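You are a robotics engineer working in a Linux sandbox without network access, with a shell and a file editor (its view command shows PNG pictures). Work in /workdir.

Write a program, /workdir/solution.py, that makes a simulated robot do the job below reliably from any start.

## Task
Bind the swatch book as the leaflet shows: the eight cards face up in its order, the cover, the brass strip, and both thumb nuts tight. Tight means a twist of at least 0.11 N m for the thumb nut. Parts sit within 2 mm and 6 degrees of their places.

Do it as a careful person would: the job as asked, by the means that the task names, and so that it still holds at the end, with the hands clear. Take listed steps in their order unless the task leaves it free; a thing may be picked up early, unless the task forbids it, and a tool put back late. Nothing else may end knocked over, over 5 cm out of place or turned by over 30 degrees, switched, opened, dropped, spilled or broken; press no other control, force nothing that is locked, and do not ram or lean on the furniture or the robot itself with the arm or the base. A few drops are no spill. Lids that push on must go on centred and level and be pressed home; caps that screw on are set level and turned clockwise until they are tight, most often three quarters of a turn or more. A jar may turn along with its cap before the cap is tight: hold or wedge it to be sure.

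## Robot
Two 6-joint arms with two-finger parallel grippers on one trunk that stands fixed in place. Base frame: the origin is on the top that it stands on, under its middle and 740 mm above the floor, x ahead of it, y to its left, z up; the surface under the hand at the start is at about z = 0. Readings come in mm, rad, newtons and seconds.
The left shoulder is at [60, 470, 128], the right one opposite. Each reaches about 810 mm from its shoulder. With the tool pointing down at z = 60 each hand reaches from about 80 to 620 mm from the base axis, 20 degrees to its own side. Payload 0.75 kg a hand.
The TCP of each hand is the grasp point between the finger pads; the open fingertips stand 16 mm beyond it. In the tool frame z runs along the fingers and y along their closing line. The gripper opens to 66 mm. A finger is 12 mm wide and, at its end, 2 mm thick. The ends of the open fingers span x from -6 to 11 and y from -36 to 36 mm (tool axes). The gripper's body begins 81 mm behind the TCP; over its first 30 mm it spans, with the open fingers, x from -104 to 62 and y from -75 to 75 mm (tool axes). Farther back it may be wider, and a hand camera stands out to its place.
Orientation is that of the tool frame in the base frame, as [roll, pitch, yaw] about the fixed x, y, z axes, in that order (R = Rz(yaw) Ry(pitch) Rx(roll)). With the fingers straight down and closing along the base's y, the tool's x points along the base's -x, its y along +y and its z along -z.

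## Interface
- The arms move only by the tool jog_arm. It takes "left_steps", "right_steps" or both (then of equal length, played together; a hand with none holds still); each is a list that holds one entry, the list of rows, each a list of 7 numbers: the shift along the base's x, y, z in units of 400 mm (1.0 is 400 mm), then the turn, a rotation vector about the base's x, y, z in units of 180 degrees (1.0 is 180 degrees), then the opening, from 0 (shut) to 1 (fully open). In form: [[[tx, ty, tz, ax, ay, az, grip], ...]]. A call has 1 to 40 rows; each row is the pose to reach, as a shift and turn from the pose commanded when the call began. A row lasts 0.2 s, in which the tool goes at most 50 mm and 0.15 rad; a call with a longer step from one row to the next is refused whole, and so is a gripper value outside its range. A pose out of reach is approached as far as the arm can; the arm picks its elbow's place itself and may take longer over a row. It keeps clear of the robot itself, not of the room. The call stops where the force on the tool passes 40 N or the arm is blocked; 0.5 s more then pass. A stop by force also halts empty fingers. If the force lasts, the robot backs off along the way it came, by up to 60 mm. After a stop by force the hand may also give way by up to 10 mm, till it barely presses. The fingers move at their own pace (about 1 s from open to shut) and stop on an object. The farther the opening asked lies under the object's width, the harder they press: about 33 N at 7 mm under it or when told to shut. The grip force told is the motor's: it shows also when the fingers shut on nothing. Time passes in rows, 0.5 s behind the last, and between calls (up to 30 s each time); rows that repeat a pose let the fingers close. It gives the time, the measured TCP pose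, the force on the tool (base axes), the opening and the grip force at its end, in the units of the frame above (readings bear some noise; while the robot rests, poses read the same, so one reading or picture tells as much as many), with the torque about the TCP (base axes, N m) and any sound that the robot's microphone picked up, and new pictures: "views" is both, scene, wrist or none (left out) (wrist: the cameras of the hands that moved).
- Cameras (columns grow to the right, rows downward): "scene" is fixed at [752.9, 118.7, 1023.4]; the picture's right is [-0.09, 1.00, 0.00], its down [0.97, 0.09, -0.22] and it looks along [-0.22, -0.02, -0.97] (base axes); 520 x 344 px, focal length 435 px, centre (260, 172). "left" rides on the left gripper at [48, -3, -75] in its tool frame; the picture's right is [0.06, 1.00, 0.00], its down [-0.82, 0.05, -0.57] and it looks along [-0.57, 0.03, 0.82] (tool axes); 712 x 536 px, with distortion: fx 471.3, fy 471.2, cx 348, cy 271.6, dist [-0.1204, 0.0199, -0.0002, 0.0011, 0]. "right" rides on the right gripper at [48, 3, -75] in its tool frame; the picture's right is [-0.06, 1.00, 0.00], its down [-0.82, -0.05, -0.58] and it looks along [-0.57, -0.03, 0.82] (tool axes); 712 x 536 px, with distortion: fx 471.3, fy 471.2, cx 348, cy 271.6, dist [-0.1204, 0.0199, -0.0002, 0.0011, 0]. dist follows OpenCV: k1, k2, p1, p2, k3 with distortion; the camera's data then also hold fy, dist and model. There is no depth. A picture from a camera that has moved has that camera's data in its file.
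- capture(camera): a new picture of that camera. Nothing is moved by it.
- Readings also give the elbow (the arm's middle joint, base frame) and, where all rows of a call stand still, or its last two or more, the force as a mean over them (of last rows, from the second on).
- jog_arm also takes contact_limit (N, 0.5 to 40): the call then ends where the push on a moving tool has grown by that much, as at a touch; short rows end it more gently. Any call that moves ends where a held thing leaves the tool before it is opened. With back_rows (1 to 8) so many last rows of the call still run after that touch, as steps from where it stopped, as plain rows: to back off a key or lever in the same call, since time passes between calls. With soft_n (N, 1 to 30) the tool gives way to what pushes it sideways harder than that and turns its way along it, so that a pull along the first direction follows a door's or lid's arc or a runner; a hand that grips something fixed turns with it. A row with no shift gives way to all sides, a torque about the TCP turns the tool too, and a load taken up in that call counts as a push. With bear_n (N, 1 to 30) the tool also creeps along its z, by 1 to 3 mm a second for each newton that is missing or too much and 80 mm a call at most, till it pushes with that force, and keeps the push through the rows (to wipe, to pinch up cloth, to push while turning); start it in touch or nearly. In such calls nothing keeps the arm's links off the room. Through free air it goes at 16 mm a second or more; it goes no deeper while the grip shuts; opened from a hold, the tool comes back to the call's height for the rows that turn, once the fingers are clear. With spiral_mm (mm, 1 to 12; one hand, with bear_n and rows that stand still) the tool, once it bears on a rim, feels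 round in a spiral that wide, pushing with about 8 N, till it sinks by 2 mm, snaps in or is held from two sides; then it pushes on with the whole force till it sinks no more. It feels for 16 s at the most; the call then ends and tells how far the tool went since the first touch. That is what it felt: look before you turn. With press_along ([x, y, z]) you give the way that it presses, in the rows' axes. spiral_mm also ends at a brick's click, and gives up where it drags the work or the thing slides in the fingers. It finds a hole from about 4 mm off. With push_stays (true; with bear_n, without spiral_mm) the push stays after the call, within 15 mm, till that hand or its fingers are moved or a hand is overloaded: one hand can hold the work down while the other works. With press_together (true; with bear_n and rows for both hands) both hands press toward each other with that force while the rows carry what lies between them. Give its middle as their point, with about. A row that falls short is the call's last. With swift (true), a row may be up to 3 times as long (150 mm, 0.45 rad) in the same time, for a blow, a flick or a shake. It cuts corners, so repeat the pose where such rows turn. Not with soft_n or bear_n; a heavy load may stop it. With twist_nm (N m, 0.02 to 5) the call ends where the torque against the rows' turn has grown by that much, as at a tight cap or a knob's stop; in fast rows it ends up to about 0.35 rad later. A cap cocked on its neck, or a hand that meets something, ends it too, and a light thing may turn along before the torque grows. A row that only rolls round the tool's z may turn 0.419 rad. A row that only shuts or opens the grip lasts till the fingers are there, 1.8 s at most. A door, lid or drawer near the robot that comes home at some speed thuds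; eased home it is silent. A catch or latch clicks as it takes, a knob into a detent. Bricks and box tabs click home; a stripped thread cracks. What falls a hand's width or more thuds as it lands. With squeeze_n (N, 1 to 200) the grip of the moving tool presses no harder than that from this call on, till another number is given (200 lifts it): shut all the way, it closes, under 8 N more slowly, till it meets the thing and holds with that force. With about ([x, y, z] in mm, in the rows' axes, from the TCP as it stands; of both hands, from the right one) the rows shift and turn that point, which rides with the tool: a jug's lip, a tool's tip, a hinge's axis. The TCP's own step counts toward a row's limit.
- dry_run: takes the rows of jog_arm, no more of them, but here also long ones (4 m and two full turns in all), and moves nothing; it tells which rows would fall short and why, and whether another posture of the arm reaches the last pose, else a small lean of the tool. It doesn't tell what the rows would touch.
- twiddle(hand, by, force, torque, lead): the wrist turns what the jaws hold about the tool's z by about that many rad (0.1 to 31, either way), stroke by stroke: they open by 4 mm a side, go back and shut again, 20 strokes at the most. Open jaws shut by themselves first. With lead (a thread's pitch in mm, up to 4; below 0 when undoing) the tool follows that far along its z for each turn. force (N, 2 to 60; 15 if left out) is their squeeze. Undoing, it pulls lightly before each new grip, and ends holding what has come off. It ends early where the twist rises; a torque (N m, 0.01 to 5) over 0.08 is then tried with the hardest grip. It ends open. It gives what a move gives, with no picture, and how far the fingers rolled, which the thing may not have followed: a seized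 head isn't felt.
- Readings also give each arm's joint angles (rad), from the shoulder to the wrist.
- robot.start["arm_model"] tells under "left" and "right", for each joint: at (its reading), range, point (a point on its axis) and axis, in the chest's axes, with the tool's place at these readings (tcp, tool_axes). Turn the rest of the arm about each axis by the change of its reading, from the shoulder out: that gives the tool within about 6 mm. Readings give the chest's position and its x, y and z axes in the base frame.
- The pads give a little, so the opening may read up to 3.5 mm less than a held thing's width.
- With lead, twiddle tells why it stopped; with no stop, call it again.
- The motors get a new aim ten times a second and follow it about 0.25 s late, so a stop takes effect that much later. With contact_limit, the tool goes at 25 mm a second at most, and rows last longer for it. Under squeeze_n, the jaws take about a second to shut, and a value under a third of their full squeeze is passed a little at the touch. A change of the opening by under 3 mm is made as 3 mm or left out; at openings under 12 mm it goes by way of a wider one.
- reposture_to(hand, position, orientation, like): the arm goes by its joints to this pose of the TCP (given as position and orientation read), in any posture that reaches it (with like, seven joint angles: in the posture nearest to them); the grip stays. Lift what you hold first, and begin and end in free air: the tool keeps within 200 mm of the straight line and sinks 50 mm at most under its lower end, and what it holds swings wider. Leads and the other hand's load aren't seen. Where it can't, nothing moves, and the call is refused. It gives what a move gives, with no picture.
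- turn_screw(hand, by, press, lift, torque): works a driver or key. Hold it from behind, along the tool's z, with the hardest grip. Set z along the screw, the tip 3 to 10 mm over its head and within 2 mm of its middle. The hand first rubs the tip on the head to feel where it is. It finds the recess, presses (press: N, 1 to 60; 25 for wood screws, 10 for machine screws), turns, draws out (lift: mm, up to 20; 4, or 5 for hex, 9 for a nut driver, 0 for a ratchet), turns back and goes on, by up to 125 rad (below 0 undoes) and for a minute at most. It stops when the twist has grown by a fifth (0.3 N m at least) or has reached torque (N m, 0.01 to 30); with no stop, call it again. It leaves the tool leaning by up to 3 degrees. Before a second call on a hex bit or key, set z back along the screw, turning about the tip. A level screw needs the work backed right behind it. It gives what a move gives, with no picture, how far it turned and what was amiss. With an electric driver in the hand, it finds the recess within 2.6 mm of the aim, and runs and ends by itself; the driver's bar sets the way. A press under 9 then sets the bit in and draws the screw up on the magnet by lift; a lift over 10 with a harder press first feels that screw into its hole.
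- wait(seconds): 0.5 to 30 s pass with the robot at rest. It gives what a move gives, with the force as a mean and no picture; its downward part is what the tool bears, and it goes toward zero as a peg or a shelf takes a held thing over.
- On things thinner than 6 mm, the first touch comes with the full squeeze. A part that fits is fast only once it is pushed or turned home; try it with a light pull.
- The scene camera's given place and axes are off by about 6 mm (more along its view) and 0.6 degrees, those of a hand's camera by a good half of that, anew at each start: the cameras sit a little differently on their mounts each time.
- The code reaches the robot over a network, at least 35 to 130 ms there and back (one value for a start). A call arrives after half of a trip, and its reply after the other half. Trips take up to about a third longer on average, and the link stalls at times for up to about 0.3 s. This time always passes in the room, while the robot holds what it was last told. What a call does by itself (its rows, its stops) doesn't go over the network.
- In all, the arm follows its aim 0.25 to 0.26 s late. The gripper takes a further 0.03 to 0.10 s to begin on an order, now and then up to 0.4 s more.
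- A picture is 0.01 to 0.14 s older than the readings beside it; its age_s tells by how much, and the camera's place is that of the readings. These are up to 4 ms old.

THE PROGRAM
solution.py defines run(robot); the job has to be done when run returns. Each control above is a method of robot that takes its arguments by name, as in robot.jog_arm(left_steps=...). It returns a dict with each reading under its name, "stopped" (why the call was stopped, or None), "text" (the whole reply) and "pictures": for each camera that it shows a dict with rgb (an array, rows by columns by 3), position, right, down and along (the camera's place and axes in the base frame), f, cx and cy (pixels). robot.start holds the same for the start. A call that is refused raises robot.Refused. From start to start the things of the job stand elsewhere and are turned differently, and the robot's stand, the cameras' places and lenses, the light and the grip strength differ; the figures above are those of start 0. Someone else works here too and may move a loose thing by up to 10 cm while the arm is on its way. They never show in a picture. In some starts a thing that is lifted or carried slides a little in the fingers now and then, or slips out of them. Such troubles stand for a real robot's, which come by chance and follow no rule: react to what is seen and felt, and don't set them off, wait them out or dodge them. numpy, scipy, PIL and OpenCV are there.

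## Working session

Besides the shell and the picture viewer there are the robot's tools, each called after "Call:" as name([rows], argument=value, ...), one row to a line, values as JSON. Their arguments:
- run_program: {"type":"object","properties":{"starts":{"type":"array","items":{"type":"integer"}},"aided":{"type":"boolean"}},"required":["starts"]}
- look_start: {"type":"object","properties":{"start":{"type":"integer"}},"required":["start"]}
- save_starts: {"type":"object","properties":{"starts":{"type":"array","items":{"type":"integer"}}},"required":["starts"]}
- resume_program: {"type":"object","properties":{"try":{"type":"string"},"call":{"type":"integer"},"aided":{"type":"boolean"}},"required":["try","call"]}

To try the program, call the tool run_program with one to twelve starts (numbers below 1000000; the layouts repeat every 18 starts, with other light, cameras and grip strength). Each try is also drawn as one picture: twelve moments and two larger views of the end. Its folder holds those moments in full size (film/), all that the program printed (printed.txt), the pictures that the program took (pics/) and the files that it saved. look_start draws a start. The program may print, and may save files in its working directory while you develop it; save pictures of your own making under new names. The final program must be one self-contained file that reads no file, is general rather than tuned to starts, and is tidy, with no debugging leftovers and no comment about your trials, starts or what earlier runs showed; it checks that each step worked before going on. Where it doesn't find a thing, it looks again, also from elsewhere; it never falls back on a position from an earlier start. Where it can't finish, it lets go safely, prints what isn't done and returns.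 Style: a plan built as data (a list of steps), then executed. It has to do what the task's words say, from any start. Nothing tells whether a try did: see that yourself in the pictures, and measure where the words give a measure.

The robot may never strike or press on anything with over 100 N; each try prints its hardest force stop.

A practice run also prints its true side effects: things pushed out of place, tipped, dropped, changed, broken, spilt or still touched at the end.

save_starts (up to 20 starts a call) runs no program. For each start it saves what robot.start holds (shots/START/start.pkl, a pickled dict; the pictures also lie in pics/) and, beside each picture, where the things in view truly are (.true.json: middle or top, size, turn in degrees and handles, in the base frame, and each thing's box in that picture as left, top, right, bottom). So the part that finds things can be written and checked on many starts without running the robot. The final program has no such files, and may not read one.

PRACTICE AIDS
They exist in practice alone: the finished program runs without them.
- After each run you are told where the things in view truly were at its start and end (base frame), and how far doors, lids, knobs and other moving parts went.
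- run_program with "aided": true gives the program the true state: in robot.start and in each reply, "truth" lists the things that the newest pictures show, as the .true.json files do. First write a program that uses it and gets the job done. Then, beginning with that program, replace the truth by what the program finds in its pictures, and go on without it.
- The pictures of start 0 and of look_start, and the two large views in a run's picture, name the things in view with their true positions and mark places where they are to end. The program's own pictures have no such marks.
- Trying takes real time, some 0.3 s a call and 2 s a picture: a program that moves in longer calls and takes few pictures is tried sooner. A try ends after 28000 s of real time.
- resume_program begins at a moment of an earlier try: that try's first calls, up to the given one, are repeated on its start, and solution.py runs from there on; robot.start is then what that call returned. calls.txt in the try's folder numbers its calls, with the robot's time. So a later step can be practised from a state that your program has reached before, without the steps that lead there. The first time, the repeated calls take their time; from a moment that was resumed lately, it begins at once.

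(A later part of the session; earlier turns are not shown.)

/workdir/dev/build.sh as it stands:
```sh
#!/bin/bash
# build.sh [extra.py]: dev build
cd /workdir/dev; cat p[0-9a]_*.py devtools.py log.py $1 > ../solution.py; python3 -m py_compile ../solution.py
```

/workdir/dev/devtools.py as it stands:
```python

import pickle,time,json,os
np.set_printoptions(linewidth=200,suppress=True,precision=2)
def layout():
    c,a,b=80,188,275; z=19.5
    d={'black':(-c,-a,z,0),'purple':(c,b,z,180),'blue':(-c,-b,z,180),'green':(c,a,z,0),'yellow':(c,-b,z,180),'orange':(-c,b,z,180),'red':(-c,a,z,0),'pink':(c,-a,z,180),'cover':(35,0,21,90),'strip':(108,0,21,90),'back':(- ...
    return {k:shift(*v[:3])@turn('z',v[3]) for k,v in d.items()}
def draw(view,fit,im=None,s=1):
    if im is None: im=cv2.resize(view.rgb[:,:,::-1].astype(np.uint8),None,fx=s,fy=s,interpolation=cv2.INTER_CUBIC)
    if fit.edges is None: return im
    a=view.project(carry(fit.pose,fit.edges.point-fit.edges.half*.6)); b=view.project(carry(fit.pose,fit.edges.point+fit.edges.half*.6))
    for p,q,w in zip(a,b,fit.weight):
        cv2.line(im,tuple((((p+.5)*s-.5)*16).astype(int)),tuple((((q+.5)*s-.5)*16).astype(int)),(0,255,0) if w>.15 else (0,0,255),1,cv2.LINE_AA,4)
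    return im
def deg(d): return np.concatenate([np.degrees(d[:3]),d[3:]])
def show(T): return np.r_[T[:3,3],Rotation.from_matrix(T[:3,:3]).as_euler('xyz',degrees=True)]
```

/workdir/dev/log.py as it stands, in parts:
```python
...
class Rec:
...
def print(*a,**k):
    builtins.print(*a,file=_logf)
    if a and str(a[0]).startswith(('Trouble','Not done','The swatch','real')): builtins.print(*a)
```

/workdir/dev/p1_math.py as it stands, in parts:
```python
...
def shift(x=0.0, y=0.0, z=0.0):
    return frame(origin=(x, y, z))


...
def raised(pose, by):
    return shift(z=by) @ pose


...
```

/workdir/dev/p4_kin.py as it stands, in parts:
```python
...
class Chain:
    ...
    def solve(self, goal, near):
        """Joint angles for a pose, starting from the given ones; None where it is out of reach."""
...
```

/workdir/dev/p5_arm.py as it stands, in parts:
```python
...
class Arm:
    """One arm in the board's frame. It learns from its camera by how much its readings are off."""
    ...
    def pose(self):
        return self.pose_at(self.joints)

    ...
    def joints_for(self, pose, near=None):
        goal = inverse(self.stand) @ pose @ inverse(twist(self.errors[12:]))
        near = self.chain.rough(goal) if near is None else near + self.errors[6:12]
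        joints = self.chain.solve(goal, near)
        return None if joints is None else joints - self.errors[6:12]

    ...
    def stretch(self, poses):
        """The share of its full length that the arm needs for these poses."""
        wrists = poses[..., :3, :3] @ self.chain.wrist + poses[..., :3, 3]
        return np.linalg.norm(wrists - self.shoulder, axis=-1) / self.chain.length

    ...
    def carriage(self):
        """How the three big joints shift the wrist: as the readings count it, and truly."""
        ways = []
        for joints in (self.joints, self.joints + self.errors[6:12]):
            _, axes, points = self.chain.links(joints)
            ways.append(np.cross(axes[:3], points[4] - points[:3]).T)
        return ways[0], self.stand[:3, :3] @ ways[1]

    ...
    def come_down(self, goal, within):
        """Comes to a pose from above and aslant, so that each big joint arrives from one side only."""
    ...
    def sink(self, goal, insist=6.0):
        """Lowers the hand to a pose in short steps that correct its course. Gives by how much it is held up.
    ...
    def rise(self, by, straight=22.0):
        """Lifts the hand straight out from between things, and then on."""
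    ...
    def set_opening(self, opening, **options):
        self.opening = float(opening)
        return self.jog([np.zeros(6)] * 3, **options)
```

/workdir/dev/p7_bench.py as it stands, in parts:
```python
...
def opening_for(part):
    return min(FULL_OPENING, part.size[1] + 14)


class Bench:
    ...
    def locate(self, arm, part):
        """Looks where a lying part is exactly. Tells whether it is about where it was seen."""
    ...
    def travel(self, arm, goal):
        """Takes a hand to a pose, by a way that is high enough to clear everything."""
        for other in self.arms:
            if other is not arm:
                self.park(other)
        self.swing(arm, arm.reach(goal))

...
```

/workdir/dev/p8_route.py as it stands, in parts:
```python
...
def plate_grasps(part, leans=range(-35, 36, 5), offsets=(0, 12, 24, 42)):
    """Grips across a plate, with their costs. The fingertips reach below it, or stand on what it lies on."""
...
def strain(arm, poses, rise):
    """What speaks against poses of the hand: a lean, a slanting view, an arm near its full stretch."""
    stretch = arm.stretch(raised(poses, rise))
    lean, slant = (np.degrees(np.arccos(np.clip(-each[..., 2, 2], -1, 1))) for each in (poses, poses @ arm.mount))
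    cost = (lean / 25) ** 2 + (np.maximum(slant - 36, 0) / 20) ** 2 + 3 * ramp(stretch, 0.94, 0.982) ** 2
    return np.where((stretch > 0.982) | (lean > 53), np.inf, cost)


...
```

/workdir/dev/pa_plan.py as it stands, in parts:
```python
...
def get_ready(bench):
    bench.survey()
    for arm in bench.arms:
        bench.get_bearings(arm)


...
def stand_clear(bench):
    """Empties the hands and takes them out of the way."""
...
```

View /tmp/m.png

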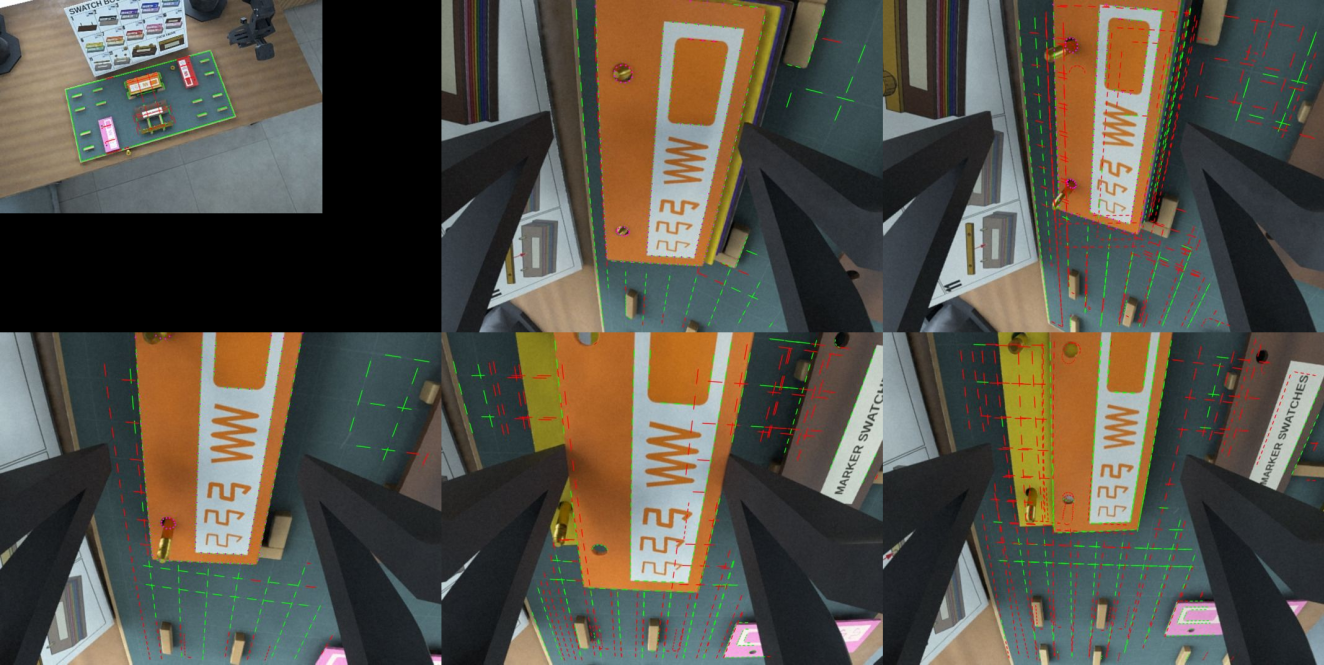

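```bash
cd /workdir/runs; for r in 034_start12 034_start21 034_start23; do echo $r; grep -B4 "PICK FAILED" $r/log.txt | cut -c1-125 | grep -v "^--"; done | head -90
```

```text
034_start12
  o71 match orange r50 152 0.94 d [-0.87  0.09  0.01 -0.21  0.07 -0.29]
  LOCATE orange True [-76.89  -0.78  43.67  27.11   0.    90.03] top 27 [([-84.0, 13.0, 43.0], 90.0, 26)]
[454 796s] sink left [ 0.33 -0.49 -0.22  0.8   0.96 -2.57]
[455 802s] grip 0.0 1.7
[458 808s] PICK FAILED orange
  o102 register r24 27 0.43 d [-0.05  0.08  0.37  0.65 -1.84  0.16]
  o102 match red r50 145 1.00 d [-0.24 -0.01  0.22 -0.41 -1.53  0.5 ]
  LOCATE red True [-21.46  54.57  15.33   8.6    0.03  88.66] top 9 [([-32.0, 69.0, 14.0], 89.0, 8)]
[688 1203s] sink left [  1.21   0.98  -0.11  -3.23   0.43 -13.62]
[690 1207s] PICK FAILED red
  o105 register r24 115 0.60 d [-0.04 -0.03  0.37  5.01  3.3   0.91]
  o105 match red r50 99 1.00 d [-0.26 -0.08  0.07  0.43 -0.27 -0.34]
  LOCATE red True [-24.28  56.62  14.46   8.47  -0.61  88.66] top 8 [([-32.0, 69.0, 14.0], 89.0, 8)]
[703 1227s] sink left [  0.32  -0.06  -0.05  -0.76   0.26 -10.51]
[705 1231s] PICK FAILED red
[982 1703s] come_down left [ 0.4   0.09 -0.58  0.38 -0.27 -0.72]
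  o144 register r24 126 0.77 d [-0.12 -0.12 -0.02 -0.03  0.21  0.33]
  o144 match cover r50 95 0.90 d [ 0.11  0.14 -0.07 -0.12 -0.08 -0.11]
[987 1708s] sink left [ 0.55  0.34 -0.78 -0.29  0.62 -7.21]
[989 1711s] PICK FAILED cover
[998 1728s] come_down left [-0.25  0.2  -0.26  0.01 -0.15 -1.46]
  o147 register r24 91 0.54 d [ 0.   -0.07 -0.06 -0.31 -0.49  0.28]
  o147 match cover r50 76 0.75 d [ 0.64 -0.62  0.02 -0.01  0.08 -0.23]
[1003 1734s] sink left [-0.11 -0.08 -0.2  -0.57  0.29 -6.45]
[1005 1737s] PICK FAILED cover
[1136 1981s] come_down left [ 0.33  1.04  0.15  0.34  0.08 -2.24]
  o165 register r24 84 0.92 d [-0.   -0.01 -0.02  0.25 -0.46  0.16]
  o165 match strip r50 41 0.87 d [ 0.02  0.16  0.   -0.02  0.05  0.56]
[1144 1989s] sink left [ 0.45  2.26 -0.06 -0.79 -0.39 -5.1 ]
[1146 1993s] PICK FAILED strip
034_start21
[787 1343s] come_down left [ 0.23  0.62 -0.15 -0.04 -1.23  1.82]
  o114 register r24 79 0.93 d [ 0.01  0.07  0.07 -0.01  0.07  0.09]
  o114 match strip r50 46 0.96 d [ 0.01  0.25 -0.19 -0.19 -0.04  0.84]
[791 1346s] sink left [  0.35   1.12  -0.51  -0.29   0.21 -10.94]
[793 1350s] PICK FAILED strip
[805 1370s] come_down left [-0.01  0.51 -0.38 -0.29 -0.62 -1.36]
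  o117 register r24 146 0.76 d [-0.06 -0.04 -0.03 -0.01  0.16  0.01]
  o117 match strip r50 60 0.98 d [ 0.09  0.3  -0.06  0.11 -0.1  -0.16]
[810 1375s] sink left [ 0.17  1.32 -0.59 -0.99  1.   -8.43]
[812 1379s] PICK FAILED strip
034_start23
[567 961s] come_down right [-0.27  0.79  0.05  0.68 -0.41  0.  ]
  o84 register r24 69 0.96 d [-0.15 -0.15  0.05 -0.02  0.11 -0.08]
  o84 match pink r50 101 1.00 d [ 0.09  0.04 -0.07 -0.31 -0.15 -0.1 ]
[575 969s] sink right [-0.79  1.38 -0.23  0.98 -1.27 -5.64]
[577 972s] PICK FAILED pink
[690 1164s] come_down left [ 0.52  0.62  0.1   0.05 -0.01 -1.56]
  o101 register r24 68 0.88 d [ 0.01  0.03 -0.05 -0.37  0.01  0.3 ]
  o101 match cover r50 111 0.97 d [-0.01 -0.09 -0.    0.03 -0.05 -0.09]
[697 1171s] sink left [ 1.03  1.22 -0.01 -1.34 -1.   -6.54]
[699 1175s] PICK FAILED cover
  o111 register r24 75 0.82 d [ 0.04 -0.02 -0.01  0.38 -0.09  0.2 ]
  o111 match cover r50 111 0.93 d [-0.16 -0.02  0.1  -0.04  0.02 -0.19]
  LOCATE cover True [-21.29  37.07  17.04   8.95  -0.07  90.49] top 9 [([-26.0, 40.0, 15.0], 90.0, 9)]
[792 1388s] sink left [ 1.    1.07 -0.18  0.54 -0.11 -8.41]
[794 1391s] PICK FAILED cover
  o144 match strip r50 35 1.00 d [-0.03 -0.76  0.51 -0.64  0.16  0.07]
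  LOCATE strip True [-84.87   0.58  49.81  52.95  -0.57  89.64] top 53 [([-91.0, 3.0, 50.0], 90.0, 53)]
[1022 1785s] sink left [ 1.54  0.41 -0.57  0.54  0.62 -3.35]
[1023 1787s] grip 3.3 20.1
[1026 1792s] PICK FAILED strip
```

```bash
cd /workdir/runs; for r in 034_start21 034_start23; do echo $r; grep -E "DROPPED|^==|LOCATE.*False|Trouble.*(not|stopped)|PICK FAILED|poked" $r/log.txt | grep -vE "^== .* S .* 19\.[2-5] +-?0\.[0-9 ]+ " | cut -c1-135 | sed -E 's/ +/ /g; s/ via.*//' ; done
```

```text
034_start21
DROPPED blue come_down [-80.84 1.87 79.35 -0.05 0.12 89.69]
== blue D left c0.0 lean-6 off-1 from [-77.7 -0.34 36.93 13.06 0.66 90.12]
== blue D left c0.0 lean-19 off-1 from [-78.43 -0.07 41.69 40.49 -0.23 90.06]
[184 326s] poked [-75.73 -0.82 24.2 -0. 0. 89.96]
== yellow R right c5.7 lean-0 off-0 from [ 82. -273. 19.4 -0. 0. 180. ]
== yellow S right c1.7 lean15 off-13 from [ -80.79 -275.18 19.17 0.08 0.02 179.69] 
== pink R right c6.7 lean-10 off13 from [ 80. -187. 19.4 0. 0. 180. ]
DROPPED pink sink [ -79.89 -275.83 19.94 0.29 -0.15 179.95]
== cover S left c1.8 lean15 off1 from [35. 0. 21. 0. 0. 90.] 
DROPPED cover swing [-35.85 -4.63 73.61 0.23 -0.06 90.18]
== cover P left c6.6 lean1 off75 from [-17.41 -5.07 20.07 -2.42 0. 90. ]
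[581 1000s] poked [-16.85 -47.63 20.07 -2.39 0. 90.07]
== cover S right c4.9 lean-10 off-43 from [-19.21 -55.47 19.83 -1.96 -0.13 87.39] 
DROPPED cover sink [-72.84 -0.2 58.54 -1.31 -1.25 89.88]
== cover R left c11.0 lean-0 off-0 from [-71.99 -0.03 50.28 25.6 -0. 90. ]
== cover S left c0.0 lean-0 off-0 from [ 81.43 277.03 20.75 0.66 -0.14 -179.29] 
== strip S left c7.0 lean35 off2 from [110. 2. 21. 0. 0. 90.] 
DROPPED strip swing [ 54.19 -18.54 63.96 0.38 2.15 90.14]
== strip S left c3.8 lean30 off14 from [ 77. -13. 21. 0. 0. 92.] 
[793 1350s] PICK FAILED strip
== strip S left c6.9 lean-25 off14 from [ 75.87 -13.95 20.82 0.02 -0.07 92.22] 
[812 1379s] PICK FAILED strip
== strip S left c9.5 lean30 off2 from [ 75.84 -14. 21.1 0.14 -0.26 92.45] 
== first thumb nut R left c11.3 lean40 off-0 from [ 9. -129. 22.4 0. 0. 0. ]
DROPPED first thumb nut swing [ 14.65 -81.23 46.36 2.88 0.09 -7.01]
== first thumb nut R left c8.4 lean30 off0 from [ 9. -108. 22.4 0. 0. 0. ]
DROPPED first thumb nut come_down [ -1.52 58.83 33.11 -0.35 -0.22 -59.89]
== first thumb nut S left c0.3 lean-0 off-2 from [-1.5 58.5 22.4 0. 0. 0. ] 
== second thumb nut S left c0.0 lean-0 off-2 from [ 15. 124.5 22.4 0. 0. 0. ] 
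DROPPED second thumb nut swing [-92.13 39.98 96.11 -0.25 -0.5 -29.68]
== second thumb nut S left c0.0 lean-0 off-2 from [-59.34 58.77 53.2 0. 0. 0. ] 
034_start23
DROPPED purple swing [ 17.52 107.74 65.15 0.39 -0.11 129.41]
== purple S left c2.9 lean-5 off-24 from [ 31.89 137.75 18.98 -5.31 -4.33 140.4 ] 
DROPPED blue swing [ -65.82 -192.69 65.65 1.32 5.35 152.24]
== blue R right c8.1 lean-5 off24 from [ -70.6 -218.78 17.72 -7.44 -2.34 162.3 ]
== blue S right c1.3 lean15 off-13 from [ -80.45 -275.18 19.23 0.04 -0.06 179.9 ] 
DROPPED orange swing [-48.25 192.85 56.89 -0.15 0.04 151.63]
== orange S left c3.1 lean-0 off-0 from [-51.2 206.63 21.8 0. 0. 156. ] 
== pink R right c5.7 lean-5 off12 from [ 80. -188. 19.4 0. 0. 180. ]
DROPPED pink swing [ 37.74 -205.92 53.79 0.04 0.21 -179.65]
== pink R right c5.6 lean-5 off-12 from [ 58. -198. 19.4 0. 0. 180. ]
[577 972s] PICK FAILED pink
== pink R right c6.2 lean5 off-12 from [ 57.39 -198.31 19.29 0.08 -0.14 -179.86]
== pink S right c1.6 lean15 off-13 from [ -80.72 -274.76 19.37 -0.09 -0.05 -0.05] 
== cover S left c1.8 lean20 off2 from [35. 0. 21. 0. 0. 90.] 
[699 1175s] PICK FAILED cover
== cover S left c2.6 lean-15 off13 from [35.01 0.11 21.16 0.06 0.33 90.03] 
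DROPPED cover swing [-42.6 -5.81 77.72 -0.56 0.18 90.59]
== cover P left c5.4 lean0 off75 from [-20. -10. 21. -0. -0. 90.]
== cover P right c18.3 lean15 off-76 from [-20.71 -9.58 20.45 14.7 0.84 89.6 ]
[768 1341s] poked [-20.8 33.05 21.73 14.77 0.67 89.65]
== cover S left c11.1 lean-0 off42 from [-21.3 37.26 17.17 10.19 0.17 90.67] 
[794 1391s] PICK FAILED cover
== cover S left c9.7 lean-0 off42 from [-21.14 36.97 17.14 9.11 -0.08 90.48] 
Trouble with 'put the cover on the posts': the left arm was stopped: stopped in row 3 (left hand): the held thing left the tool; the co
== cover R left c10.6 lean-0 off-0 from [-69.99 -2.44 50.48 23.22 1.02 86.44]
== cover R left c5.8 lean15 off1 from [-69.96 -1.53 54.86 18.2 -0.7 85.73]
== cover S left c0.4 lean-0 off0 from [-80.4 275.13 20.62 0.07 -0.06 -0.04] 
DROPPED cover come_down [-70.62 5.65 78.88 0.37 -0.24 90.01]
== strip S left c8.6 lean35 off44 from [110. 2. 21. 0. 0. 90.] 
DROPPED strip come_down [-88.45 -0.81 73.05 -0.17 0.3 90.19]
== strip R left c15.2 lean-0 off20 from [-82.56 -0.36 51.73 45. -0. 90. ]
== strip R left c21.4 lean-0 off20 from [-84.73 -0.06 49.5 52.85 0.66 89.92]
[1026 1792s] PICK FAILED strip
 LOCATE strip False [-84.87 0.58 49.81 52.95 -0.57 89.64] top 53 [([-84.0, 4.0, 42.0], 90.0, 180)]
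== strip R left c20.5 lean-0 off20 from [-84.87 0.58 49.81 52.95 -0.57 89.64]
== strip R left c14.6 lean-0 off-0 from [-79.38 -0.67 42.37 2.56 -0.07 90.05]
DROPPED strip swing [ 26.39 131.18 60.5 0.65 -0.35 136.85]
== strip S left c3.2 lean-0 off-0 from [ 0.89 94.33 13.4 0. 0. 122. ] 
== first thumb nut S left c1.2 lean-0 off-2 from [-111. 109.5 22.4 0. 0. 0. ] 
DROPPED first thumb nut swing [-92.22 45.2 87.18 -0.2 -0.18 -12.29]
== first thumb nut S left c1.2 lean-0 off-1 from [-100.76 79.73 28. 0. 0. 0. ] 
 LOCATE first thumb nut False [-100.76 79.73 28. 0. 0. 0. ] top 0 [([-100.0, 60.0, 51.0], -124.0, 0), ([40.0, -120
== first thumb nut NO LEG [233.78 11.67 13. 0. 0. 0. ]
== first thumb nut S left c1.3 lean-0 off0 from [-44.86 80.95 28. 0. 0. 0. ] 
 LOCATE first thumb nut False [-44.86 80.95 28. 0. 0. 0. ] top 0 [([-100.0, 60.0, 51.0], -124.0, 0), ([40.0, -120.0, 16
== first thumb nut S left c1.1 lean-0 off-3 from [106.5 282. 30. 0. 0. 0. ] 
 LOCATE first thumb nut False [106.5 282. 30. 0. 0. 0. ] top 0 [([-100.0, 60.0, 51.0], -124.0, 0), ([40.0, -120.0, 16.0], -
== first thumb nut S left c2.1 lean-0 off-3 from [105. 175.5 30. 0. 0. 0. ] 
 LOCATE first thumb nut False [105. 175.5 30. 0. 0. 0. ] top 0 [([-100.0, 60.0, 51.0], -124.0, 0), ([40.0, -120.0, 16.0], -
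== first thumb nut R left c26.6 lean-50 off1 from [248.46 82.79 13. 0. 0. 0. ]
 LOCATE first thumb nut False [248.46 82.79 13. 0. 0. 0. ] top 0 [([-100.0, 60.0, 51.0], -124.0, 0), ([40.0, -120.0, 16
== first thumb nut S right c1.6 lean-0 off-1 from [-103.7 -76.77 28. 0. 0. 0. ] 
 LOCATE first thumb nut False [-103.7 -76.77 28. 0. 0. 0. ] top 0 [([-100.0, 60.0, 51.0], -124.0, 0), ([40.0, -120
== first thumb nut R left c27.2 lean-50 off1 from [239.69 49.47 13. 0. 0. 0. ]
 LOCATE first thumb nut False [239.69 49.47 13. 0. 0. 0. ] top 0 [([-100.0, 60.0, 51.0], -124.0, 0), ([40.0, -120.0, 16
== first thumb nut R left c5.8 lean-10 off-1 from [-61.5 -54. 53.2 0. 0. 0. ]
 LOCATE first thumb nut False [-61.5 -54. 53.2 0. 0. 0. ] top 0 [([-100.0, 60.0, 51.0], -124.0, 0), ([40.0, -120.0, 16.0], -
== first thumb nut S left c1.5 lean-0 off-1 from [-94.5 93. 22.4 0. 0. 0. ] 
 LOCATE first thumb nut False [-94.5 93. 22.4 0. 0. 0. ] top 0 [([-100.0, 60.0, 51.0], -124.0, 0), ([40.0, -120.0, 16.0], -
== first thumb nut NO LEG [242.58 -15.76 13. 0. 0. 0. ]
Trouble with 'set thumb nut 1 on its post': the first thumb nut is not to be found where a hand can get at it
== first thumb nut R right c7.0 lean-10 off-1 from [ 48.06 -120.73 35.4 0. 0. 0. ]
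== first thumb nut NO LEG [ 45.08 -123.09 22.27 0.2 -0.97 -0. ]
== first thumb nut S left c2.0 lean-0 off1 from [-100.76 79.75 28. 0. 0. 0. ] 
== first thumb nut R left c17.9 lean50 off-0 from [-92.16 75.69 19.53 -74.64 1.27 -0.97]
== first thumb nut S left c1.3 lean-0 off-2 from [-95.05 58.26 58.37 0.72 -0.73 0.54] 
== second thumb nut R left c11.7 lean40 off0 from [ 45. -123. 22.4 0. 0. 0. ]
DROPPED second thumb nut swing [ 25.03 -29.54 65.12 6.93 2.71 -28.56]
== second thumb nut R left c7.5 lean30 off-0 from [ 30. -39. 22.4 0. 0. 0. ]
== second thumb nut S left c0.0 lean-0 off-2 from [-0.81 60.41 22.39 -0. -0. 0. ] 
DROPPED second thumb nut come_down [-93.61 39.59 71.75 0.13 -0.05 -14.68]
```

```bash
cd /workdir/runs; python3 - <<'EOF'
import glob,re,numpy as np
for pat in ('030_*','032_*','033_*','034_*'):
    out={}
    for f in sorted(glob.glob(pat+'/log.txt')):
        L=open(f).read().split('\n'); name=''
        for a,b in zip(L,L[1:]):
            if a.startswith('=='): name=a.split()[1]; name=name if name in('cover','strip') else 'nut' if name in ('first','second') else 'card'
            if ' sink ' in a and ('] grip' in b or 'PICK FAILED' in b):
                out.setdefault(name,[]).append(-float(a.split('[')[2].split(']')[0].split()[-1]))
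    for k,v in out.items(): print(pat,k,len(v),'median %.1f'%np.median(v),np.sort(v)[::-1][:9].round(1))
EOF
sed -n '/^\[690 /,/^\[699/p' 034_start23/log.txt | cut -c1-100; ls 034_start23; sed -n '688,698p' 034_start23/calls.txt
```

```text
030_* card 51 median -0.1 [1.6 1.  0.7 0.6 0.6 0.5 0.4 0.4 0.4]
030_* cover 9 median 2.9 [12.6 10.7  9.8  9.6  2.9 -0.3 -0.4 -1.2 -1.5]
030_* strip 4 median 0.6 [3.7 0.6 0.6 0.6]
030_* nut 12 median 0.2 [ 4.3  2.1  0.4  0.4  0.3  0.2  0.2  0.1 -0.2]
032_* card 84 median -0.1 [7.7 4.6 3.5 3.5 3.4 2.9 2.5 2.3 2.1]
032_* cover 18 median 3.0 [16.9 16.5 16.4 11.1 10.   6.   4.7  4.6  3.1]
032_* strip 7 median 0.2 [ 2.4  1.7  0.2  0.2  0.1 -0.4 -0.7]
032_* nut 23 median -0.2 [2.7 1.9 1.6 0.7 0.5 0.5 0.4 0.4 0.2]
033_* card 33 median -0.1 [5.  0.5 0.5 0.5 0.5 0.5 0.4 0.4 0.4]
033_* cover 3 median -0.7 [-0.6 -0.6 -1.1]
033_* strip 3 median -0.8 [-0.8 -0.8 -1.4]
033_* nut 8 median -0.2 [ 0.2  0.2  0.1 -0.1 -0.3 -0.5 -1.1 -3.2]
034_* card 49 median -0.0 [13.6 10.5  5.6  4.2  2.6  1.9  1.3  1.1  1. ]
034_* cover 14 median 0.9 [8.4 7.2 6.5 6.4 1.5 1.2 1.2 0.6 0.5]
034_* strip 12 median 1.2 [10.9  8.4  5.1  4.4  3.4  1.5  0.9 -0.  -0.2]
034_* nut 15 median -0.6 [ 2.1  0.5  0.4  0.4  0.2 -0.3 -0.5 -0.6 -0.6]
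[690 1164s] come_down left [ 0.52  0.62  0.1   0.05 -0.01 -1.56]
  o101 register r24 68 0.88 d [ 0.01  0.03 -0.05 -0.37  0.01  0.3 ]
  o101 match cover r50 111 0.97 d [-0.01 -0.09 -0.    0.03 -0.05 -0.09]
[697 1171s] sink left [ 1.03  1.22 -0.01 -1.34 -1.   -6.54]
[699 1175s] PICK FAILED cover
calls.txt
cp0.pkl
cp1051.pkl
cp1126.pkl
cp1147.pkl
cp1278.pkl
cp1360.pkl
cp1380.pkl
cp1452.pkl
cp1468.pkl
cp153.pkl
cp178.pkl
cp24.pkl
cp265.pkl
cp331.pkl
cp378.pkl
cp404.pkl
cp454.pkl
cp518.pkl
cp547.pkl
cp672.pkl
cp71.pkl
cp720.pkl
cp868.pkl
cp949.pkl
cp960.pkl
cp97.pkl
cp989.pkl
film
film.png
log.txt
looks.pkl
o001.jpg
o002.jpg
o003.jpg
o004.jpg
o005.jpg
o006.jpg
o007.jpg
o008.jpg
o009.jpg
o010.jpg
o011.jpg
o012.jpg
o013.jpg
o014.jpg
o015.jpg
o016.jpg
o017.jpg
o018.jpg
o019.jpg
o020.jpg
o021.jpg
o022.jpg
o023.jpg
o024.jpg
o025.jpg
o026.jpg
o027.jpg
o028.jpg
o029.jpg
o030.jpg
o031.jpg
o032.jpg
o033.jpg
o034.jpg
o035.jpg
o036.jpg
o037.jpg
o038.jpg
o039.jpg
o040.jpg
o041.jpg
o042.jpg
o043.jpg
o044.jpg
o045.jpg
o046.jpg
o047.jpg
o048.jpg
o049.jpg
o050.jpg
o051.jpg
o052.jpg
o053.jpg
o054.jpg
o055.jpg
o056.jpg
o057.jpg
o058.jpg
o059.jpg
o060.jpg
o061.jpg
o062.jpg
o063.jpg
o064.jpg
o065.jpg
o066.jpg
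o067.jpg
o068.jpg
o069.jpg
o070.jpg
o071.jpg
o072.jpg
o073.jpg
o074.jpg
o075.jpg
o076.jpg
o077.jpg
o078.jpg
o079.jpg
o080.jpg
o081.jpg
o082.jpg
o083.jpg
o084.jpg
o085.jpg
o086.jpg
o087.jpg
o088.jpg
o089.jpg
o090.jpg
o091.jpg
o092.jpg
o093.jpg
o094.jpg
o095.jpg
o096.jpg
o097.jpg
o098.jpg
o099.jpg
o100.jpg
o101.jpg
o102.jpg
o103.jpg
o104.jpg
o105.jpg
o106.jpg
o107.jpg
o108.jpg
o109.jpg
o110.jpg
o111.jpg
o112.jpg
o113.jpg
o114.jpg
o115.jpg
o116.jpg
o117.jpg
o118.jpg
o119.jpg
o120.jpg
o121.jpg
o122.jpg
o123.jpg
o124.jpg
o125.jpg
o126.jpg
o127.jpg
o128.jpg
o129.jpg
o130.jpg
o131.jpg
o132.jpg
o133.jpg
o134.jpg
o135.jpg
o136.jpg
o137.jpg
o138.jpg
o139.jpg
o140.jpg
o141.jpg
o142.jpg
o143.jpg
o144.jpg
o145.jpg
o146.jpg
o147.jpg
o148.jpg
o149.jpg
o150.jpg
o151.jpg
o152.jpg
o153.jpg
o154.jpg
o155.jpg
o156.jpg
o157.jpg
o158.jpg
o159.jpg
o160.jpg
o161.jpg
o162.jpg
o163.jpg
o164.jpg
o165.jpg
o166.jpg
o167.jpg
o168.jpg
o169.jpg
o170.jpg
o171.jpg
o172.jpg
o173.jpg
o174.jpg
o175.jpg
o176.jpg
o177.jpg
o178.jpg
o179.jpg
o180.jpg
o181.jpg
o182.jpg
o183.jpg
o184.jpg
o185.jpg
o186.jpg
o187.jpg
o188.jpg
o189.jpg
o190.jpg
o191.jpg
o192.jpg
o193.jpg
o194.jpg
o195.jpg
o196.jpg
o197.jpg
o198.jpg
o199.jpg
o200.jpg
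o201.jpg
o202.jpg
o203.jpg
o204.jpg
o205.jpg
o206.jpg
o207.jpg
o208.jpg
o209.jpg
o210.jpg
o211.jpg
o212.jpg
o213.jpg
o214.jpg
o215.jpg
o216.jpg
o217.jpg
o218.jpg
o219.jpg
pics
printed.txt
solution.py
688 1162.3 s jog_arm
689 1163.5 s jog_arm
690 1164.5 s jog_arm
691 1164.5 s capture
692 1166.1 s jog_arm
693 1167.5 s jog_arm
694 1168.6 s jog_arm
695 1169.6 s jog_arm
696 1170.5 s jog_arm
697 1171.3 s jog_arm
698 1173.8 s jog_arm
```

```bash
cd /workdir/runs; python3 - <<'EOF'
import glob,re
for f in sorted(glob.glob('0[23]*/log.txt')):
    L=open(f).read().split('\n')
    for i,a in enumerate(L):
        if 'STOP' in a and 'left the tool' in a:
            g=max(j for j in range(i) if '] grip' in L[j]); n=max(j for j in range(i) if L[j].startswith('=='))
            nx=next((x for x in L[i:] if x.startswith('CHECK')),'')
            print(f[:11],L[n][:22],L[g][:26],'|',[x.split()[2] for x in L[g+1:i] if x.startswith('[')][:7],re.search(r'row \d+',a).group(0),nx[:22])
EOF
grep -c . 0[23]*/log.txt | tr '\n' ' '
```

```text
030_start20 == cover left c2.0 lea [531 890s] grip 53.0 21.9 | [] row 10 CHECKPOINT 534 896s be
030_start22 == purple left c0.1 le [87 164s] grip 53.3 12.3 | [] row 1 CHECKPOINT 98 182s bef
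030_start27 == second thumb nut le [964 1679s] grip 18.6 23.8 | [] row 20 CHECKPOINT 965 1686s b
032_start1/ == purple S left c2.1  [157 289s] grip 53.3 9.7 | [] row 9 CHECKPOINT 161 299s be
032_start21 == cover S left c1.3 l [1092 1764s] grip 53.4 21. | [] row 2 CHECKPOINT 1103 1780s 
033_start22 == black S right c5.5  [38 83s] grip 53.6 12.8 | [] row 16 CHECKPOINT 41 92s befo
034_start12 == red S left c0.6 lea [587 1006s] grip 53.7 9.9 | ['come_down', 'come_down', 'come_down'] row 1 CHECKPOINT 634 1081s b
034_start12 == red S left c0.0 lea [778 1368s] grip 53.4 10.1 | ['come_down', 'come_down', 'come_down', 'sink'] row 3 CHECKPOINT 819 1420s b
034_start23 == cover S left c9.7 l [813 1419s] grip 53.7 16.9 | ['come_down', 'come_down', 'sink', 'sink', 'come_down', 'come_down', 'sink'] row 3 CHECKPOINT 868 1492s b
029_start20/log.txt:123 029_start23/log.txt:51 029_start27/log.txt:51 030_start20/log.txt:357 030_start22/log.txt:69 030_start23/log.txt:559 030_start24/log.txt:553 030_start25/log.txt:565 030_start27/log.txt:609 031_start1/log.txt:27 031_start12/log.txt:15 032_start1/log.txt:723 032_start12/log.txt:681 032_start14/log.txt:790 032_start21/log.txt:622 032_start23/log.txt:1082 032_start24/log.txt:640 033_start20/log.txt:634 033_start22/log.txt:651 033_start27/log.txt:654 034_start12/log.txt:934 034_start14/log.txt:216 034_start21/log.txt:585 034_start23/log.txt:773 
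```

```bash
cd /workdir/dev; cat > xs.py <<'EOF'

_nudge=Arm.nudge; _note=Arm.note
def note(s,r): s.force=np.array(r[s.hand+'_force']); return _note(s,r)
Arm.note=note
def nudge(s,by):
    z=s.pose[2,3]; read,true=s.carriage(); t=np.linalg.solve(true,by); t2=np.where(t*s.lag[:3]<0,0,t); j=s.joints; _nudge(s,by)
    if sys._getframe(1).f_code.co_name=='sink': print('   NUDGE ask %.1f cmd %.1f got %.1f'%(by[2],(true@t2)[2],s.pose[2,3]-z),'turn',(t*1e3).round(),'lag',np.sign(s.lag[:3]),'did',((s.joints-j)[:3]*1e3).round(),'F',s.force.round())
Arm.nudge=nudge
def run(robot):
    b=Bench(Rec(robot)); get_ready(b)
    for name,hand,lean,side in (('cover',0,20,0),('cover',0,0,0),('cover',0,-15,0),('strip',0,30,0),('strip',0,-25,0),('cover',0,20,12),('strip',0,30,12),('pink',1,-5,0),('pink',1,-5,12),('green',0,0,0),('green',0,0,12)):
        p=b.plates[name]; a=b.arms[hand]
        gs=[g for c,g in plate_grasps(p,[lean],[0]) if c<1 and a.joints_for(raised(p.pose@g,45)) is not None and a.joints_for(p.pose@g) is not None and abs(a.joints_for(p.pose@g)[5])<2.9]
        if not gs: print('none',name,lean); continue
        g=min(gs,key=lambda g: float(strain(a,p.pose@g,45))); print('TEST',name,lean,side,a.stretch(p.pose@g))
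        b.travel(a,raised(p.pose@g,45)); a.set_opening(opening_for(p)); b.locate(a,p)
        goal=p.pose@shift(y=side)@g; a.come_down(raised(goal,16),1.0); print('   F',a.force.round()); a.sink(goal); a.rise(40)
    stand_clear(b)
EOF
./build.sh xs.py
```

```text
(no output)
```

Call:
run_program(starts=[23], aided=true)

```text
start 23: the program ran to its end; ended at 304 s after 157 calls; force stops 0; side effects: none; picture: runs/035_start23/film.png
truly, at the start (base frame, mm): black swatch card middle [380.0, -138.0, 18.0], turned 0.0 degrees; purple swatch card middle [540.0, 325.0, 18.0], turned 180.0 degrees; blue swatch card middle [380.0, -225.0, 18.0], turned 180.0 degrees; green swatch card middle [540.0, 238.0, 18.0], turned 0.0 degrees; yellow swatch card middle [540.0, -225.0, 18.0], turned 180.0 degrees; orange swatch card middle [380.0, 325.0, 18.0], turned 180.0 degrees; red swatch card middle [380.0, 238.0, 18.0], turned 0.0 degrees; pink swatch card middle [540.0, -138.0, 18.0], turned 180.0 degrees; swatch book cover middle [495.0, 50.0, 19.0], turned 90.0 degrees; brass strip middle [568.0, 50.0, 19.0], turned 90.0 degrees; thumb nut middle [350.0, 159.0, 16.0], turned -111.0 degrees; thumb nut middle [505.0, -73.0, 16.0], turned -165.0 degrees; swatch book leaflet middle [174.0, 22.0, 133.0], turned 88.0 degrees; swatch book back middle [385.0, 50.0, 32.0], turned 90.0 degrees; swatch work board middle [460.0, 50.0, 9.0], turned 90.0 degrees
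truly, at the end (base frame, mm): black swatch card middle [380.0, -138.0, 18.0], turned 0.0 degrees; purple swatch card middle [540.0, 325.0, 18.0], turned 180.0 degrees; blue swatch card middle [380.0, -225.0, 18.0], turned 180.0 degrees; green swatch card middle [540.0, 238.0, 18.0], turned 0.0 degrees; yellow swatch card middle [540.0, -225.0, 18.0], turned 180.0 degrees; orange swatch card middle [380.0, 325.0, 18.0], turned 180.0 degrees; red swatch card middle [380.0, 238.0, 18.0], turned 0.0 degrees; pink swatch card middle [538.0, -140.0, 18.0], turned -180.0 degrees; swatch book cover middle [495.0, 50.0, 19.0], turned 90.0 degrees; brass strip middle [568.0, 50.0, 19.0], turned 90.0 degrees; thumb nut middle [350.0, 159.0, 16.0], turned -111.0 degrees; thumb nut middle [505.0, -73.0, 16.0], turned -165.0 degrees
```

```bash
cd /workdir; ls; ls dev; wc -l dev/p*.py; ls runs | tail -20
```

```text
__pycache__
dev
pics
runs
shots
solution.py
start0
bak030
bak032
build.sh
devtools.py
drops.py
f.pkl
g.pkl
g2.pkl
geo.py
lib.py
log.py
mont.py
old
p1_math.py
p2_vision.py
p3_model.py
p4_kin.py
p5_arm.py
p6_survey.py
p7_bench.py
p8_route.py
p9_skills.py
pa_plan.py
t_br.py
t_hand.py
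t_nut.py
t_nut2.py
t_nut3.py
t_nut4.py
t_p1.py
t_plan.py
t_rec.py
t_rest.py
t_survey.py
t_sv.py
true.pkl
x1.py
x10.py
x2.py
x3.py
x4.py
x5.py
x6.py
x7.py
x8.py
x9.py
xr.py
xs.py
  126 dev/p1_math.py
  257 dev/p2_vision.py
  219 dev/p3_model.py
   61 dev/p4_kin.py
  252 dev/p5_arm.py
  151 dev/p6_survey.py
  288 dev/p7_bench.py
  211 dev/p8_route.py
  287 dev/p9_skills.py
   81 dev/pa_plan.py
 1933 total
030_start23
030_start24
030_start25
030_start27
031_start1
031_start12
032_start1
032_start12
032_start14
032_start21
032_start23
032_start24
033_start20
033_start22
033_start27
034_start12
034_start14
034_start21
034_start23
035_start23
```

```bash
cd /workdir; grep -E "TEST|NUDGE|   F|sink" runs/035_start23/log.txt | head -150; cat dev/xs.py
```

```text
TEST cover 20 0 0.9299090495262727
   F [ 1. -2.  4.]
   NUDGE ask -5.0 cmd -5.0 got -4.5 turn [0. 6. 6.] lag [-1.  1.  1.] did [-1.  9. -2.] F [-1. -0.  3.]
   NUDGE ask -5.0 cmd -5.0 got -4.4 turn [1. 4. 9.] lag [-1.  1.  1.] did [-0.  2. 12.] F [ 2. -2.  4.]
   NUDGE ask -5.0 cmd -5.0 got -7.1 turn [ 1.  4. 10.] lag [-1.  1.  1.] did [ 0.  7. 10.] F [-2.  2.  3.]
[43 101s] sink left [ 0.46  0.25  0.02  0.08 -1.32 -0.18]
TEST cover -15 0 0.9533957206582866
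   F [ 3. -2.  3.]
   NUDGE ask -5.0 cmd -5.0 got -3.9 turn [ 0.  4. 10.] lag [1. 1. 1.] did [1. 3. 7.] F [ 1. -0.  4.]
   NUDGE ask -5.0 cmd -5.0 got -6.5 turn [ 0.  3. 10.] lag [1. 1. 1.] did [0. 9. 5.] F [-2.  3.  4.]
   NUDGE ask -5.0 cmd -5.0 got -4.2 turn [ 0.  2. 13.] lag [1. 1. 1.] did [ 1.  1. 13.] F [ 3. -3.  3.]
   NUDGE ask -1.4 cmd -1.4 got -0.8 turn [-0.  0.  4.] lag [1. 1. 1.] did [-0.  0.  2.] F [ 2. -0.  3.]
[59 127s] sink left [-0.25  0.16  0.1  -0.19 -0.01 -0.58]
TEST cover 20 12 0.9307997587800168
   F [ 2. -2.  4.]
   NUDGE ask -5.0 cmd -5.0 got -4.7 turn [0. 5. 7.] lag [1. 1. 1.] did [0. 4. 9.] F [ 3. -1.  3.]
   NUDGE ask -5.0 cmd -5.0 got -4.2 turn [0. 7. 4.] lag [1. 1. 1.] did [-1.  6.  3.] F [-2.  2.  4.]
   NUDGE ask -5.0 cmd -5.0 got -0.5 turn [0. 6. 7.] lag [1. 1. 1.] did [1. 2. 1.] F [ 4. -2.  8.]
   NUDGE ask -2.4 cmd -4.1 got -0.3 turn [-1. -3. 14.] lag [1. 1. 1.] did [-1. -1.  4.] F [ 4. -2. 11.]
[74 155s] sink left [ 1.02  0.98  0.13 -2.19  2.67 -8.53]
TEST pink -5 0 0.9496020424520927
   F [3. 2. 4.]
   NUDGE ask -5.0 cmd -5.0 got -6.3 turn [ 0.  1. 14.] lag [-1.  1.  1.] did [ 0.  2. 17.] F [4. 5. 4.]
   NUDGE ask -5.0 cmd -5.0 got -3.1 turn [0. 5. 8.] lag [-1.  1.  1.] did [-1.  1.  9.] F [2. 2. 4.]
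   NUDGE ask -5.0 cmd -5.0 got -4.5 turn [0. 4. 9.] lag [-1.  1.  1.] did [ 1.  2. 12.] F [2. 2. 4.]
   NUDGE ask -2.7 cmd -2.7 got -3.1 turn [0. 2. 5.] lag [-1.  1.  1.] did [-0.  3.  6.] F [2. 2. 4.]
[96 202s] sink right [-0.05  0.26  0.21 -0.12  0.19  0.37]
TEST pink -5 12 0.9455401953794894
   F [-11.  -6.   0.]
   NUDGE ask -5.0 cmd -5.0 got -0.9 turn [-0.  7.  3.] lag [-1.  1.  1.] did [-1.  3. -3.] F [-1.  1.  4.]
   NUDGE ask -3.9 cmd -3.9 got -4.5 turn [ 0.  1. 11.] lag [-1.  1.  1.] did [ 1.  3. 10.] F [4. 4. 4.]
   NUDGE ask -4.5 cmd -4.5 got -5.3 turn [ 0.  1. 13.] lag [-1.  1.  1.] did [ 1.  1. 16.] F [2. 2. 3.]
   NUDGE ask -1.3 cmd -2.0 got -2.0 turn [-1. -1.  7.] lag [-1.  1.  1.] did [0. 1. 6.] F [5. 5. 4.]
[112 224s] sink right [-0.81  0.08 -0.09  0.38 -1.59  0.71]
TEST green 0 0 0.9025199422721465
   F [ 3. -1.  4.]
   NUDGE ask -5.0 cmd -5.0 got -4.8 turn [0. 4. 9.] lag [1. 1. 1.] did [0. 4. 9.] F [ 2. -1.  3.]
   NUDGE ask -5.0 cmd -5.0 got -5.2 turn [ 0.  4. 10.] lag [1. 1. 1.] did [ 0.  3. 12.] F [ 2. -1.  4.]
   NUDGE ask -5.0 cmd -5.0 got -5.6 turn [0. 6. 7.] lag [1. 1. 1.] did [0. 6. 7.] F [-2.  2.  2.]
   NUDGE ask -2.1 cmd -2.3 got -1.1 turn [-0.  4. -1.] lag [1. 1. 1.] did [ 0.  3. -1.] F [0. 2. 3.]
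   NUDGE ask -1.0 cmd -1.0 got -1.9 turn [-0.  1.  1.] lag [1. 1. 1.] did [-1.  4. -1.] F [-3.  2.  3.]
[132 264s] sink left [-0.02  0.04  0.02  0.43  0.26  0.91]
TEST green 0 12 0.9021429863472628
   F [ 8. -5.  2.]
   NUDGE ask -5.0 cmd -5.0 got -0.7 turn [-0.  6.  6.] lag [-1.  1.  1.] did [-0.  0.  2.] F [ 5. -3.  3.]
   NUDGE ask -3.7 cmd -3.7 got -3.8 turn [0. 2. 9.] lag [-1.  1.  1.] did [-0. -0. 13.] F [ 5. -4.  2.]
   NUDGE ask -3.8 cmd -3.8 got -2.5 turn [0. 4. 7.] lag [-1.  1.  1.] did [-0.  0.  8.] F [ 3. -2.  4.]
   NUDGE ask -2.5 cmd -2.5 got -1.9 turn [0. 4. 2.] lag [-1.  1.  1.] did [0. 4. 0.] F [ 0. -2.  3.]
   NUDGE ask -1.9 cmd -1.9 got -1.7 turn [0. 1. 4.] lag [-1.  1.  1.] did [-0. -1.  8.] F [ 2. -2.  4.]
   NUDGE ask -1.7 cmd -1.7 got -0.6 turn [0. 2. 2.] lag [-1.  1.  1.] did [-1.  1.  0.] F [ 3. -1.  5.]
[148 286s] sink left [ 0.75  1.28 -0.01 -0.35 -0.36 -6.48]

_nudge=Arm.nudge; _note=Arm.note
def note(s,r): s.force=np.array(r[s.hand+'_force']); return _note(s,r)
Arm.note=note
def nudge(s,by):
    z=s.pose[2,3]; read,true=s.carriage(); t=np.linalg.solve(true,by); t2=np.where(t*s.lag[:3]<0,0,t); j=s.joints; _nudge(s,by)
    if sys._getframe(1).f_code.co_name=='sink': print('   NUDGE ask %.1f cmd %.1f got %.1f'%(by[2],(true@t2)[2],s.pose[2,3]-z),'turn',(t*1e3).round(),'lag',np.sign(s.lag[:3]),'did',((s.joints-j)[:3]*1e3).round(),'F',s.force.round())
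Arm.nudge=nudge
def run(robot):
    b=Bench(Rec(robot)); get_ready(b)
    for name,hand,lean,side in (('cover',0,20,0),('cover',0,0,0),('cover',0,-15,0),('strip',0,30,0),('strip',0,-25,0),('cover',0,20,12),('strip',0,30,12),('pink',1,-5,0),('pink',1,-5,12),('green',0,0,0),('green',0,0,12)):
        p=b.plates[name]; a=b.arms[hand]
        gs=[g for c,g in plate_grasps(p,[lean],[0]) if c<1 and a.joints_for(raised(p.pose@g,45)) is not None and a.joints_for(p.pose@g) is not None and abs(a.joints_for(p.pose@g)[5])<2.9]
        if not gs: print('none',name,lean); continue
        g=min(gs,key=lambda g: float(strain(a,p.pose@g,45))); print('TEST',name,lean,side,a.stretch(p.pose@g))
        b.travel(a,raised(p.pose@g,45)); a.set_opening(opening_for(p)); b.locate(a,p)
        goal=p.pose@shift(y=side)@g; a.come_down(raised(goal,16),1.0); print('   F',a.force.round()); a.sink(goal); a.rise(40)
    stand_clear(b)
```

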